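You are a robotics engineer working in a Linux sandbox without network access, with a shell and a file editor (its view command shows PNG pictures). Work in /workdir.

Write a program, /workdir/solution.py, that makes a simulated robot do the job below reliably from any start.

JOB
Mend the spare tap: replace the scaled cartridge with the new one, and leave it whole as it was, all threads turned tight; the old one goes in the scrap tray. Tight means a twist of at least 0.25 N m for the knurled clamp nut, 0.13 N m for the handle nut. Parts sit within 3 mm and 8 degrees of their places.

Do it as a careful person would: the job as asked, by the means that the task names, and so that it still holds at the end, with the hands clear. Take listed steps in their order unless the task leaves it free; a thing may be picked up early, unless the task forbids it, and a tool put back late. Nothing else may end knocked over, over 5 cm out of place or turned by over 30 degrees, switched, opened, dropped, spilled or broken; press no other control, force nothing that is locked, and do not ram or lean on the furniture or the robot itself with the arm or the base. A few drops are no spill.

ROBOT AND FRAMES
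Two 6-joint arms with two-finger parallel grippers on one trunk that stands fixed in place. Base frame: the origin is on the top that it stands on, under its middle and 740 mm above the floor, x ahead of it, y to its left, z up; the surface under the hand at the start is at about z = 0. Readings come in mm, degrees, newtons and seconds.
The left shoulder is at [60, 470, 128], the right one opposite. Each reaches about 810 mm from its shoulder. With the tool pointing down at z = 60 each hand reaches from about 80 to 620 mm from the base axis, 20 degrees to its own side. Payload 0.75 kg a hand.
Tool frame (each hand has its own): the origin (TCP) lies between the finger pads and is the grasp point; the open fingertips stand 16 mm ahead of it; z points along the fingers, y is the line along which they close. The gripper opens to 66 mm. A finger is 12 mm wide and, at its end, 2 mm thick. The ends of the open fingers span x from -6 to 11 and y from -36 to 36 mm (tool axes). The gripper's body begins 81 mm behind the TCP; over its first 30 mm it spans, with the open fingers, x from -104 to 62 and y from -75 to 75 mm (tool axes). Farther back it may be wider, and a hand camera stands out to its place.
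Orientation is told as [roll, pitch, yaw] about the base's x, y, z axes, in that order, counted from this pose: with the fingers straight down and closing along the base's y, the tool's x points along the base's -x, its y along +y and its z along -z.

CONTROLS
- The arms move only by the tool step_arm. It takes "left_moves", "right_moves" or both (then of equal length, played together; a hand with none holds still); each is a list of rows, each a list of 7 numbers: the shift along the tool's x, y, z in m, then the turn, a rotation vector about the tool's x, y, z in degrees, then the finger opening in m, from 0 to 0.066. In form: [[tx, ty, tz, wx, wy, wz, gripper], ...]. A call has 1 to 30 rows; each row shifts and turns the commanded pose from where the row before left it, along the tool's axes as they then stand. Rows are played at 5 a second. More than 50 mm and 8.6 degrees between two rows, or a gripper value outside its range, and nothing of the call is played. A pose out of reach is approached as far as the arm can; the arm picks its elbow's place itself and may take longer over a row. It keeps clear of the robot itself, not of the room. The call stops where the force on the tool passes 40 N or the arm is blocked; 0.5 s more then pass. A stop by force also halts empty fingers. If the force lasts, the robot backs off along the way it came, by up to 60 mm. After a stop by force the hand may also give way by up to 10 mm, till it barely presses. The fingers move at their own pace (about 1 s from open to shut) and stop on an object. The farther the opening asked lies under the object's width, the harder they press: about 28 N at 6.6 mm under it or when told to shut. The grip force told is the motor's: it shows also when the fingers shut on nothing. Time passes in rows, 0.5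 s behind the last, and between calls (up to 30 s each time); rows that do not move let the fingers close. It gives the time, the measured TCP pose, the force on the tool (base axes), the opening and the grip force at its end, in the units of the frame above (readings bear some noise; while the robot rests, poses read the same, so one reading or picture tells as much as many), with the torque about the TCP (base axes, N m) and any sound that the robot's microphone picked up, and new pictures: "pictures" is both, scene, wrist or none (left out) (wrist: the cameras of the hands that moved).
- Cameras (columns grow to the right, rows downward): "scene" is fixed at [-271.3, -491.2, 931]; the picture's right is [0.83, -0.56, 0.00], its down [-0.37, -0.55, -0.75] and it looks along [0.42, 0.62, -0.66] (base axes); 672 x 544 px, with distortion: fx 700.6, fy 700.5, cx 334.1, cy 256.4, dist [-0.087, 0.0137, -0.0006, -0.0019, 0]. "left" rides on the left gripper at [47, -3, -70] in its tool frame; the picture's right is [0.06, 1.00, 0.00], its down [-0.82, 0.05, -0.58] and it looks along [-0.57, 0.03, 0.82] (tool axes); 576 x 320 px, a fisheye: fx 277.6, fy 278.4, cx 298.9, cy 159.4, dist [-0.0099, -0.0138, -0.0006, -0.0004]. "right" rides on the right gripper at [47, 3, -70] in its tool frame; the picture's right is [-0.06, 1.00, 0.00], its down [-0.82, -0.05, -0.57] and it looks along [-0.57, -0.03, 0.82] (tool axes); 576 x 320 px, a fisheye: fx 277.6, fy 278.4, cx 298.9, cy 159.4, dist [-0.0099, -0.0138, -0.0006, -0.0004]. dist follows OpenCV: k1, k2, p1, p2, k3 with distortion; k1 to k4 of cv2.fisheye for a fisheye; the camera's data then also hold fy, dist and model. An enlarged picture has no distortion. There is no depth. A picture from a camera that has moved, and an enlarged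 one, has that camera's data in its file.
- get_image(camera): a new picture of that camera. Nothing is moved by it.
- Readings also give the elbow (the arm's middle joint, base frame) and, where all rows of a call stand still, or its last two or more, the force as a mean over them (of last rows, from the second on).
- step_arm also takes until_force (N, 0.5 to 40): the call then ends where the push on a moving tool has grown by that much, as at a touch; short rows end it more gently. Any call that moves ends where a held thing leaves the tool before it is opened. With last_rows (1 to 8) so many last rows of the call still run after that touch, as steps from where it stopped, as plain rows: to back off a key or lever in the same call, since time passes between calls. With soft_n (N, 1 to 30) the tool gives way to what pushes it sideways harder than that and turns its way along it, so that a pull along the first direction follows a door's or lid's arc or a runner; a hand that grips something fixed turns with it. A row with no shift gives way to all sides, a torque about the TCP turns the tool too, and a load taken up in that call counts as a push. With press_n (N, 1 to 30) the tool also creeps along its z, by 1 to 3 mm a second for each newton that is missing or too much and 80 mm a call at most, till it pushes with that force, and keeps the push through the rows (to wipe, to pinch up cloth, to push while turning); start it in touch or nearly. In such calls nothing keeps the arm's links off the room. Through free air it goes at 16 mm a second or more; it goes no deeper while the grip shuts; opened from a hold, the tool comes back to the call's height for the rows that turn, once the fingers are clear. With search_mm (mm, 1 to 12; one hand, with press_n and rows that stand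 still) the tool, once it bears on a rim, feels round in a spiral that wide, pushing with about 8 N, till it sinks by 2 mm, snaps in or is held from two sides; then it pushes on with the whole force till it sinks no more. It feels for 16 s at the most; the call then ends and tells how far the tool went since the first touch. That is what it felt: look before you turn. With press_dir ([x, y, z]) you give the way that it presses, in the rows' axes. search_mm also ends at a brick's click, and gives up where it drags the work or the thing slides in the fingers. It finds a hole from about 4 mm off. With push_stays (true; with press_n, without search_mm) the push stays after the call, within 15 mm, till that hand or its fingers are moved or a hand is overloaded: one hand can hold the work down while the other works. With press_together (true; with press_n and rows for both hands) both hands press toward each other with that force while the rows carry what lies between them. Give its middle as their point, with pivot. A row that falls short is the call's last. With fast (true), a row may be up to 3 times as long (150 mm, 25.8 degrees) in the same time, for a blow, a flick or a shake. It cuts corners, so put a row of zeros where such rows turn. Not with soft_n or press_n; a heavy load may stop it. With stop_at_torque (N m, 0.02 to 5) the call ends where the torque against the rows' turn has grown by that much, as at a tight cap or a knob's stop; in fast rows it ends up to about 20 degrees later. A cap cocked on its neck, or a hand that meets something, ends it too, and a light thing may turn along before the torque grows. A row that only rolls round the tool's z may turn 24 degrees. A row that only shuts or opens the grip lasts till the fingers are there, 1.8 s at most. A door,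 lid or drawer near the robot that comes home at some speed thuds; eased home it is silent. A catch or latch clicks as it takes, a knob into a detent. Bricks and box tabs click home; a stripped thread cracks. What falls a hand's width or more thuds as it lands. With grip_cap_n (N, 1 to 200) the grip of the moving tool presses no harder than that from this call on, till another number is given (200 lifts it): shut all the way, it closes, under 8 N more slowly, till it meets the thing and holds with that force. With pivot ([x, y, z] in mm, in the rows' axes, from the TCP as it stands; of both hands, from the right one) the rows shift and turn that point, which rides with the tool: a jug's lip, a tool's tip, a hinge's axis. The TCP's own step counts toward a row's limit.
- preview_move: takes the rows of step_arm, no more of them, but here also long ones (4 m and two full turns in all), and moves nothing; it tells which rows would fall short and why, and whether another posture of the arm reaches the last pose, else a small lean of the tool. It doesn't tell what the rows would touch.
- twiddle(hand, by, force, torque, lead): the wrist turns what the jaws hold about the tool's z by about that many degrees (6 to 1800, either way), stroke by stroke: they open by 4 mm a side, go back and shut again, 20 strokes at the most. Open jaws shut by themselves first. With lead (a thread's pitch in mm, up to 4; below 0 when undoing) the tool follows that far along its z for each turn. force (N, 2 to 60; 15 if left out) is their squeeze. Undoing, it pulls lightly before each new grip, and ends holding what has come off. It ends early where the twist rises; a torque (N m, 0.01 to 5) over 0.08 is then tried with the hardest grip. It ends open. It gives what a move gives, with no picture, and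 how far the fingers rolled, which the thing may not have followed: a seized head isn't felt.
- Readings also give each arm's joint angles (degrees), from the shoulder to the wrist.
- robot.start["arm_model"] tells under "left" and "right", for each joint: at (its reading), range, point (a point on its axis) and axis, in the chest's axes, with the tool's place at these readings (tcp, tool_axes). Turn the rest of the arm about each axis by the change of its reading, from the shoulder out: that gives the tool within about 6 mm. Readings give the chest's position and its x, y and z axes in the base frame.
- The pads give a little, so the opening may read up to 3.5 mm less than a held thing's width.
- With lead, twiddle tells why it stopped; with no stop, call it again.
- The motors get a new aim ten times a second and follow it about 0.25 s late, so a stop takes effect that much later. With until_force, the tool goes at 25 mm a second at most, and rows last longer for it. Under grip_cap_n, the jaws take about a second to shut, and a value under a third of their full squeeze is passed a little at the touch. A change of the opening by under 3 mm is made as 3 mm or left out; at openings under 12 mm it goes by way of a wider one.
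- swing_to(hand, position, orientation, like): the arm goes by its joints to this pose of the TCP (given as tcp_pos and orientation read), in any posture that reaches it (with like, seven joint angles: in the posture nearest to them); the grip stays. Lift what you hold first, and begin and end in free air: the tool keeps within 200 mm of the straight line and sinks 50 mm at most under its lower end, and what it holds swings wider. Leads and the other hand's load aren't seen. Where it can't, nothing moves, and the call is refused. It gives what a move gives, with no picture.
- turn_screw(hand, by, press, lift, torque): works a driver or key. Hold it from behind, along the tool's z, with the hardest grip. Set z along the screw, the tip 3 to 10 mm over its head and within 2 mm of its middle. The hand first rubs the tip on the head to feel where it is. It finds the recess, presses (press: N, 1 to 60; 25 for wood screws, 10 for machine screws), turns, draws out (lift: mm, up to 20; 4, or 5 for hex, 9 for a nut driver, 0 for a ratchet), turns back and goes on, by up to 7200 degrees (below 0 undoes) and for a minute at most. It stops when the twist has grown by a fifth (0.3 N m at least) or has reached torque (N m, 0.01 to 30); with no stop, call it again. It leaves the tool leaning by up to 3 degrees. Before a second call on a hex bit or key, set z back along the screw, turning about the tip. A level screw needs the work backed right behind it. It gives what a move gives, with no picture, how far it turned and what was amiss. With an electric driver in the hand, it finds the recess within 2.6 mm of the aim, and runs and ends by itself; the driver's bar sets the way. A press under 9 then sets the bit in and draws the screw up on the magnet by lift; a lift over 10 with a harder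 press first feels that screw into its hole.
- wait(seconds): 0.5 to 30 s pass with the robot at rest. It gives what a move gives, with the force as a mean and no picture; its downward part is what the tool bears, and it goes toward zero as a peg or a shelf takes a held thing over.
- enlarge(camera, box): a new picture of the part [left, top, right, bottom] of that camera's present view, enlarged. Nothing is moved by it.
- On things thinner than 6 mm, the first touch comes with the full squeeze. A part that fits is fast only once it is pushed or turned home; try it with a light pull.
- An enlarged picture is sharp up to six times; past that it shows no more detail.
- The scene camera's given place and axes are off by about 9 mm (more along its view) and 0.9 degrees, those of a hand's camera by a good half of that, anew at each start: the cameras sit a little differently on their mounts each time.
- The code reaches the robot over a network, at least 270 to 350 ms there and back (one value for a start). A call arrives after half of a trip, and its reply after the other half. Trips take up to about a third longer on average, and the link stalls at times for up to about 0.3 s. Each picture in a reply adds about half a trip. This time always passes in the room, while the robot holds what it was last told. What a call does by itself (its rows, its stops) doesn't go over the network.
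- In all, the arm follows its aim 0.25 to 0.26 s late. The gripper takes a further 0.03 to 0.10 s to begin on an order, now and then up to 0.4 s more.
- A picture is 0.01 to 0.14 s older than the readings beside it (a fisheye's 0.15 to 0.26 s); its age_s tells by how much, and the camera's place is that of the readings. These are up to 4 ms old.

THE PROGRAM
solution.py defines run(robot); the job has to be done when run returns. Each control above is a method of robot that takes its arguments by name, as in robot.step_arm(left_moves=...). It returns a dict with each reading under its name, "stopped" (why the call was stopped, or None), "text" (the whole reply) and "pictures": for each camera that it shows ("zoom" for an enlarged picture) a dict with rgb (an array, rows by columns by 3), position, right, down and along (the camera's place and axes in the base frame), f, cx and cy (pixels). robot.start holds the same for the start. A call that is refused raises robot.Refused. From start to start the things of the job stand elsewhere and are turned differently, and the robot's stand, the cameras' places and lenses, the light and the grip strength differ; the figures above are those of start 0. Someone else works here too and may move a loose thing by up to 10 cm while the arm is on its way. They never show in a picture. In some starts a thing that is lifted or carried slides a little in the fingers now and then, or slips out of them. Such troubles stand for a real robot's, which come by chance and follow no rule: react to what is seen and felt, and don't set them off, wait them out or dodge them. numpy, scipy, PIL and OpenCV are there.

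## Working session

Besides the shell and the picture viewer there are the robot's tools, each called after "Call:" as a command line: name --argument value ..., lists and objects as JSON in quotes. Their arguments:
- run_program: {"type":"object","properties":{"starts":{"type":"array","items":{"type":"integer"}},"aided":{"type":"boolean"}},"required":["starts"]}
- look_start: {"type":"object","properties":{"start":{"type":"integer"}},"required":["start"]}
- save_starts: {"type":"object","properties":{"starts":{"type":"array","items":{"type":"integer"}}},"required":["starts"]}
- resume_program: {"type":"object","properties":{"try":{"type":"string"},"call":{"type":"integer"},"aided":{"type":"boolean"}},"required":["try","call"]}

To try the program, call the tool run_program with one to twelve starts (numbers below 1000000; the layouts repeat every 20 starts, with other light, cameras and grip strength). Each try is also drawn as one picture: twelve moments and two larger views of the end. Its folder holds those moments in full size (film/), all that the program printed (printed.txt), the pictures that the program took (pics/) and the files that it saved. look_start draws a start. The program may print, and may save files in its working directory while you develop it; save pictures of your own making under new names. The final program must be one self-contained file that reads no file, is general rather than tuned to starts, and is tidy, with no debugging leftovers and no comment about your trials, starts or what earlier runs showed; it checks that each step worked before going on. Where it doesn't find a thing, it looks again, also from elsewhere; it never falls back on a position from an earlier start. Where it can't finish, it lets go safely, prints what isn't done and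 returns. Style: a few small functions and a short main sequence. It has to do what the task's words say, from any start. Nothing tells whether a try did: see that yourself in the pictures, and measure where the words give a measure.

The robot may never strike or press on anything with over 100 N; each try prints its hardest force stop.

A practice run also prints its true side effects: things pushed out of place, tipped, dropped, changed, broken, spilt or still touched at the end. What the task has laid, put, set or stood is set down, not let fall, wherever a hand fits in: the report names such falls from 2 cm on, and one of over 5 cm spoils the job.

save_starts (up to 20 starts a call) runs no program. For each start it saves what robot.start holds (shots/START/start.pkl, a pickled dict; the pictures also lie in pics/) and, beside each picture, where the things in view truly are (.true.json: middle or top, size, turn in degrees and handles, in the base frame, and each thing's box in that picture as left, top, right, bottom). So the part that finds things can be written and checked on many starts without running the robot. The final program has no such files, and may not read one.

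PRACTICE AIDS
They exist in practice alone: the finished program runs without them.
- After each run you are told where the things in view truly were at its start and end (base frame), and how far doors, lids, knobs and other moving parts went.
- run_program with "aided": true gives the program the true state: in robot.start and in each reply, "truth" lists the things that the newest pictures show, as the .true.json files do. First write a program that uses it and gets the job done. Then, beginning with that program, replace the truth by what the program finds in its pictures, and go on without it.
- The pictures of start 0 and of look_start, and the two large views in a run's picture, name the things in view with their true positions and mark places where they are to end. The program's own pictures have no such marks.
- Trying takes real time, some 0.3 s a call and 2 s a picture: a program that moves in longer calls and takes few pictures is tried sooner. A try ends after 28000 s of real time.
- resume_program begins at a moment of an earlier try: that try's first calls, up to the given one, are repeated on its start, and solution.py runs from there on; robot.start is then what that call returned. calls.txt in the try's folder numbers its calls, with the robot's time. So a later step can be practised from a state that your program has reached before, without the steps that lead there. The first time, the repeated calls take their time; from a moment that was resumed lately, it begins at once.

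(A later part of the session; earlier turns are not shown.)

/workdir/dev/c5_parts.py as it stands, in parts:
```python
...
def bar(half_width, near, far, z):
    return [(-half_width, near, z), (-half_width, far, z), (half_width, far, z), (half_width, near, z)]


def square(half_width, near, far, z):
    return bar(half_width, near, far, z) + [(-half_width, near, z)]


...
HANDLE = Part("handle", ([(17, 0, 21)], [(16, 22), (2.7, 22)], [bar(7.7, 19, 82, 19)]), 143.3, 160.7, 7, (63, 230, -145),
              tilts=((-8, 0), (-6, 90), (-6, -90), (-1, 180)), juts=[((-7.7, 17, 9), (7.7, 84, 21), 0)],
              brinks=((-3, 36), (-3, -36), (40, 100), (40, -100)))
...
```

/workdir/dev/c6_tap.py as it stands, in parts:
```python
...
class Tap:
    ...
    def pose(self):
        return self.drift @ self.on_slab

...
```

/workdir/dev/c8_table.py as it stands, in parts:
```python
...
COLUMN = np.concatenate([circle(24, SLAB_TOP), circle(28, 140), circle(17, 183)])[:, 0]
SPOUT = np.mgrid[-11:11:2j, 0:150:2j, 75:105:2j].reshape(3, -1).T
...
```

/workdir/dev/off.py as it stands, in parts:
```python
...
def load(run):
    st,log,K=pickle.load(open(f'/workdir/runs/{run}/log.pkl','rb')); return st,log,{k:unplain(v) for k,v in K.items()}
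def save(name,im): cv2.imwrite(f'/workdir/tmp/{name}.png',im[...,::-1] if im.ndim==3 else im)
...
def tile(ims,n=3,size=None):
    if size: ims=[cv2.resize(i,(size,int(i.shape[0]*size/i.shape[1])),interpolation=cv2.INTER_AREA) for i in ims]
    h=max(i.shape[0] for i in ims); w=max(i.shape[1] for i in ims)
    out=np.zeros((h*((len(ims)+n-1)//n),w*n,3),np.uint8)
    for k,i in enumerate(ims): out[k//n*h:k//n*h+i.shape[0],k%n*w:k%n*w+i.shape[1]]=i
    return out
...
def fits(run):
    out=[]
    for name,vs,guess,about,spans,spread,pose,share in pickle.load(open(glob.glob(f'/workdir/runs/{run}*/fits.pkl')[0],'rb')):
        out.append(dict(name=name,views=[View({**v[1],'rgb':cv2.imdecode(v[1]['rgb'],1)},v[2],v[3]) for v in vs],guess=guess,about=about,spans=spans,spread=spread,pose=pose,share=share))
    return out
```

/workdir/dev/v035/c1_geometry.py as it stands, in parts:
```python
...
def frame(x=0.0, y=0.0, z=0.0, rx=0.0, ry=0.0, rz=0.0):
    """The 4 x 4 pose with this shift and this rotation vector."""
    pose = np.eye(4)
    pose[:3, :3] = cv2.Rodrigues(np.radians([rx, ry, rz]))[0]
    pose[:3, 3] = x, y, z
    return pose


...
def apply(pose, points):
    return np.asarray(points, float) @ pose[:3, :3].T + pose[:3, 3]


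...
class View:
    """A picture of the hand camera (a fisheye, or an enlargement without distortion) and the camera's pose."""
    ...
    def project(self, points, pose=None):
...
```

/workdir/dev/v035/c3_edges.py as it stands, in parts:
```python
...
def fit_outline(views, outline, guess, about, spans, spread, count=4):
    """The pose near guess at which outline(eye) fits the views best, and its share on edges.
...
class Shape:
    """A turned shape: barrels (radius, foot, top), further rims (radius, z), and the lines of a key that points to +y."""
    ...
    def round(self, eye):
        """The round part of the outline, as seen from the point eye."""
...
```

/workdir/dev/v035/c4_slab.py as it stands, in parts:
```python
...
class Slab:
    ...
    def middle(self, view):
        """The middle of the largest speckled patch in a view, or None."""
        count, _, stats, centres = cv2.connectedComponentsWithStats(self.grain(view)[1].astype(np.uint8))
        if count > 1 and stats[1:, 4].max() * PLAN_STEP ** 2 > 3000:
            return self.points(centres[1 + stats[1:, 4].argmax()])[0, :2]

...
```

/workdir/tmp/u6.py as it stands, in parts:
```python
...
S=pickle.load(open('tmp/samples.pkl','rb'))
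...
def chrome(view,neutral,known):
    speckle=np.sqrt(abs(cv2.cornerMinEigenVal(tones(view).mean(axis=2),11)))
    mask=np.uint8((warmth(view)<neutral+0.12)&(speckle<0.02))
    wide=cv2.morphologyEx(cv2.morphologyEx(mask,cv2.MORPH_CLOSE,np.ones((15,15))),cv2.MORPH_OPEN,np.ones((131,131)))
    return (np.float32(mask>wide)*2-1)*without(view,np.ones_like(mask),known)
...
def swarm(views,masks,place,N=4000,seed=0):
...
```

View /workdir/tmp/a.png

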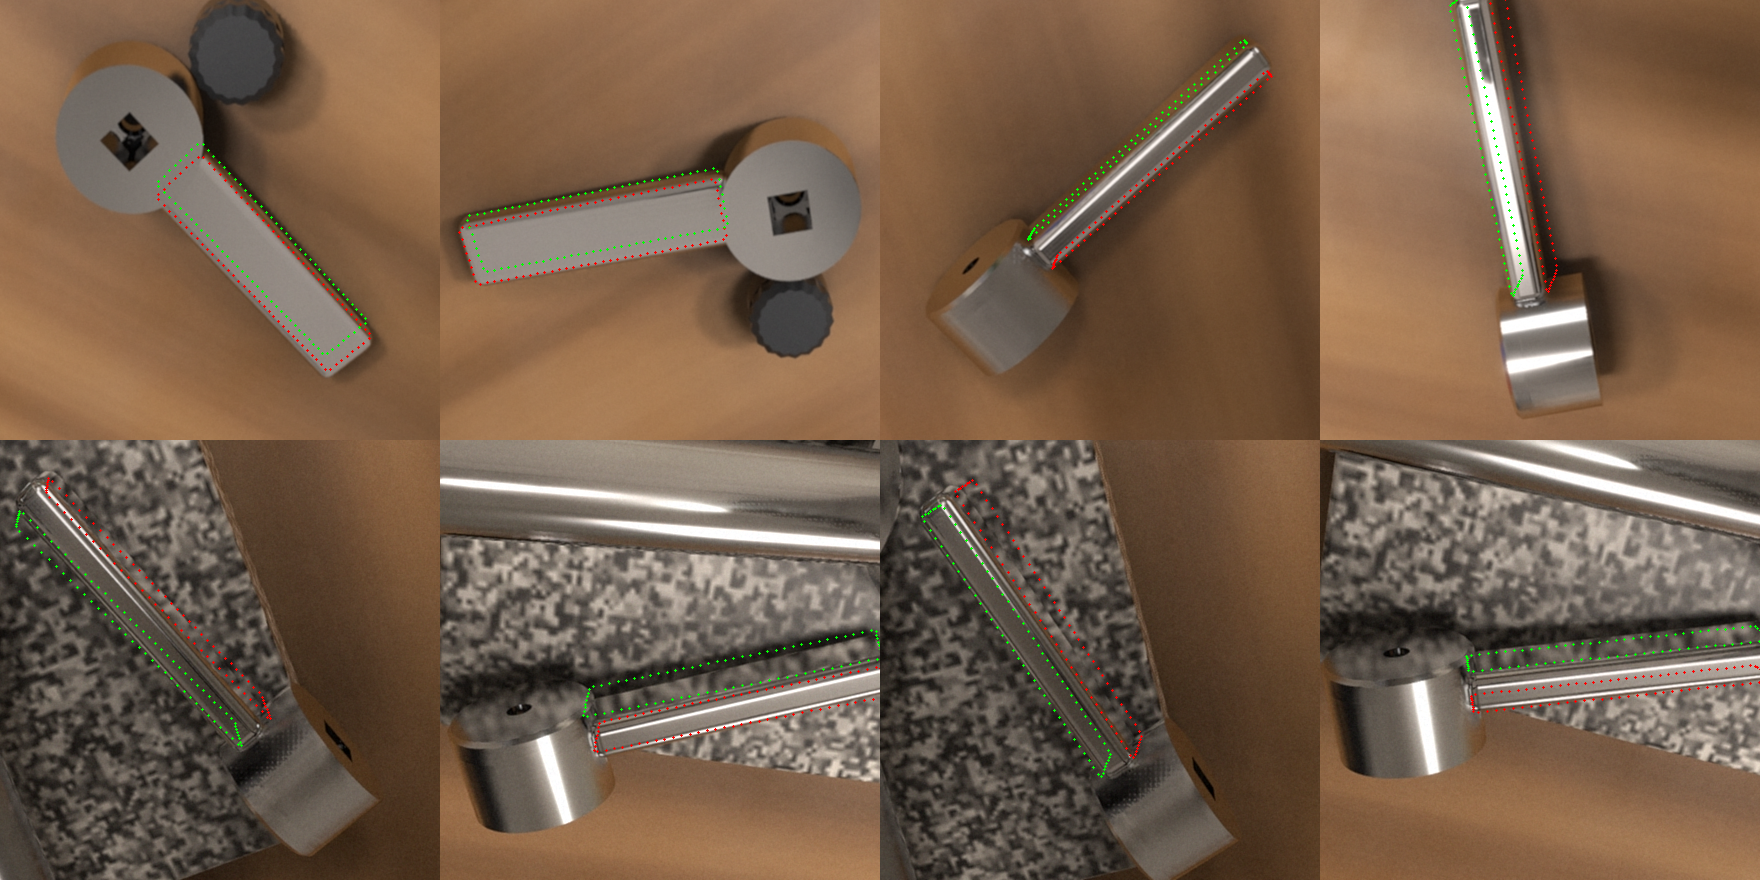

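```bash
cd /workdir; cat > tmp/u8.py <<'E'
__name__='x'; exec(open('tmp/u6.py').read())
def get(k):
    V=[View(l,p) for l,p in S[k][6]]; T=S[k][3]
    M=[chrome(v,0.15,[apply(T,COLUMN),apply(T,SPOUT)]) for v in V]
    return V,T,swarm(V,M,S[k][4])[0][0]
def ff(V,pose,chains):
    sh=Shape(HANDLE.barrels,HANDLE.rims,chains)
    for _ in range(2): pose,share=fit_outline(V,sh.whole,pose,frame(*(pose@HANDLE.middle)[:3,3]),[0]*6,[3,3,5,5,5,5])
    return pose,share
def show(T,pose):
    p=inv(T)@pose; return (p@HANDLE.middle)[:3,3].round(1),Rotation.from_matrix(p[:3,:3]).as_euler('ZXY',degrees=True).round()
flip=HANDLE.middle@frame(ry=180)@inv(HANDLE.middle)
G=[get(k) for k in (324,326,331)]
G=[(V,T,p if p[2,2]<0 else p@flip) for V,T,p in G]
R=[]
for zb in (10,11.5,13):
  for w in (7.2,7.7,8.1):
    for end in (82.5,83.7,85):
        F=[ff(V,p,[bar(w,18,end,zb),square(4.6,-4.6,4.6,0)]) for V,T,p in G]
        R.append((round(np.mean([f[1] for f in F]),2),zb,w,end,show(G[0][1],F[0][0])))
for r in sorted(R,key=lambda r:-r[0])[:6]: print(r)
G=[get(k) for k in (176,57,76)]; R=[]
for z1 in (10.5,11.5,12.5,13.5):
  for z2 in (17.5,18.5,19.5,20.5):
    for x in (6.5,7.7):
        F=[ff(V,p,[[(s*x,18,z1),(s*x,84,z1),(s*x,84,z2),(s*x,18,z2)],square(4.6,-4.6,4.6,0)]) for V,T,p in G for s in [np.sign(p[2,0])]]
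        R.append((round(np.mean([f[1] for f in F]),2),np.array([f[1] for f in F]),z1,z2,x,show(G[0][1],F[0][0]),show(G[1][1],F[1][0])))
for r in sorted(R,key=lambda r:-r[0])[:6]: print(r)
E
python3 tmp/u8.py
```

```text
(np.float32(0.76), 10, 8.1, 83.7, (array([ 22.2, 310.1,  10.7]), array([ -19.,   -4., -180.])))
(np.float32(0.76), 10, 8.1, 85, (array([ 22.3, 310.2,  10.8]), array([ -20.,   -4., -180.])))
(np.float32(0.75), 10, 8.1, 82.5, (array([ 22.3, 310.2,  10.8]), array([ -20.,   -4., -180.])))
(np.float32(0.71), 11.5, 8.1, 83.7, (array([ 22.3, 310.3,  11.6]), array([ -19.,   -3., -179.])))
(np.float32(0.68), 11.5, 8.1, 85, (array([ 22.3, 310.3,  11.5]), array([ -19.,   -3., -179.])))
(np.float32(0.65), 11.5, 8.1, 82.5, (array([ 22.4, 310.4,  11.7]), array([ -19.,   -3., -180.])))
(np.float32(0.53), array([0.51, 0.52, 0.56], dtype=float32), 11.5, 17.5, 6.5, (array([-205.6,  -31.3,   15.7]), array([ 113.,   -4., -101.])), (array([-56.5,  64.1,  47.1]), array([-160.,    0.,  -88.])))
(np.float32(0.52), array([0.52, 0.51, 0.52], dtype=float32), 11.5, 17.5, 7.7, (array([-205.6,  -30.9,   14.7]), array([ 113.,   -4., -102.])), (array([-56.6,  64.3,  46.9]), array([-159.,    2.,  -88.])))
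(np.float32(0.52), array([0.47, 0.56, 0.54], dtype=float32), 11.5, 18.5, 6.5, (array([-204.7,  -30.4,   12.4]), array([113.,  -3., -98.])), (array([-56.7,  64.1,  47.5]), array([-160.,    1.,  -88.])))
(np.float32(0.52), array([0.54, 0.49, 0.52], dtype=float32), 12.5, 18.5, 6.5, (array([-204.5,  -30.4,   11.7]), array([113.,  -4., -98.])), (array([-57. ,  64.2,  46.9]), array([-160.,    2.,  -88.])))
(np.float32(0.51), array([0.5 , 0.49, 0.55], dtype=float32), 12.5, 19.5, 6.5, (array([-205.6,  -31. ,   15.7]), array([112.,  -3., -99.])), (array([-57.2,  64.2,  46. ]), array([-160.,    2.,  -88.])))
(np.float32(0.51), array([0.5 , 0.51, 0.51], dtype=float32), 12.5, 19.5, 7.7, (array([-205.1,  -30.7,   14.1]), array([112.,  -2., -98.])), (array([-57.3,  64.4,  45.7]), array([-159.,    2.,  -87.])))
```

```bash
cd /workdir
grep -nE "TROUBLE|seen_on_tap|fit .* handle" runs/036_start34/out.txt | head -14 | cut -c1-170; cat > tmp/u9.py <<'E'
exec(open('/workdir/dev/off.py').read())
F=[f for f in fits('036_start34') if f['name']=='handle']
print(len(F),[round(float(f['share']),2) for f in F])
st,log,K=load('036_start34')
W=[v for v,b in K['changed']]
T=K['T0'] if 'T0' in K else None
ims=[f['views'][0].rgb for f in F[:3]]
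for v in W[:8]:
    c=v.project(F[0]['pose'][:3,3]).astype(int)
    if 0<c[0]<576 and 0<c[1]<320:
        c=c.clip(80,[496,240]); ims.append(cv2.resize(v.rgb[c[1]-80:c[1]+80,c[0]-80:c[0]+80],(576,576),interpolation=cv2.INTER_CUBIC))
save('a',tile(ims[:8],4,400))
E
rm -f tmp/a.png; python3 tmp/u9.py
```

```text
31:   fit 3 handle nut off [ 0.66  0.28  0.02 -0.18  0.15  0.  ] share 0.80
43:TROUBLE n 142 p [  1.28  -0.64 225.78] tilt [ 0.01 -0.23] yaw 88.3 F [ 0.9 -1.   1.1] M [ 0.2   0.11 -0.02] w 0.0 dz 0.00
57:   fit 4 handle off [-0.84 -1.44  9.29 -0.14 -0.01  0.04] share 0.24
58: seen_on_tap handle -> None n 149 t 303
65:TROUBLE n 197 p [-44.43 -23.9  334.92] tilt [  0.36 -31.85] yaw -89.8 F [-2.5  4.1 -4.6] M [ 0.14  0.   -0.02] w 66.0 dz 0.21
78:   fit 5 handle off [ 0.14  0.01  0.18  0.22 -0.02 -0.13] share 0.24
79: seen_on_tap handle -> None n 206 t 557
86:TROUBLE n 256 p [-46.18 -24.02 335.16] tilt [  0.23 -32.04] yaw -90.4 F [-2.4  3.7 -3.5] M [ 0.14  0.14 -0.12] w 66.0 dz 0.50
99:   fit 6 handle off [-1.36  0.39 -1.02 -0.12 -0.2  -0.34] share 0.23
100: seen_on_tap handle -> None n 265 t 815
107:TROUBLE n 314 p [-48.92 -25.58 335.15] tilt [  0.16 -32.23] yaw -90.7 F [-2.7  2.6 -3.7] M [ 0.24  0.04 -0.08] w 66.0 dz 0.29
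120:   fit 7 handle off [ 0.27  0.28 -0.36 -0.02  0.1  -0.45] share 0.24
121: seen_on_tap handle -> None n 323 t 1070
130:TROUBLE n 384 p [-45.01 -23.33 332.39] tilt [ -0.08 -32.  ] yaw -90.1 F [-3.   3.3 -3.9] M [ 0.23  0.09 -0.09] w 66.0 dz -2.41
10 [0.24, 0.24, 0.23, 0.24, 0.26, 0.23, 0.24, 0.2, 0.23, 0.18]
```

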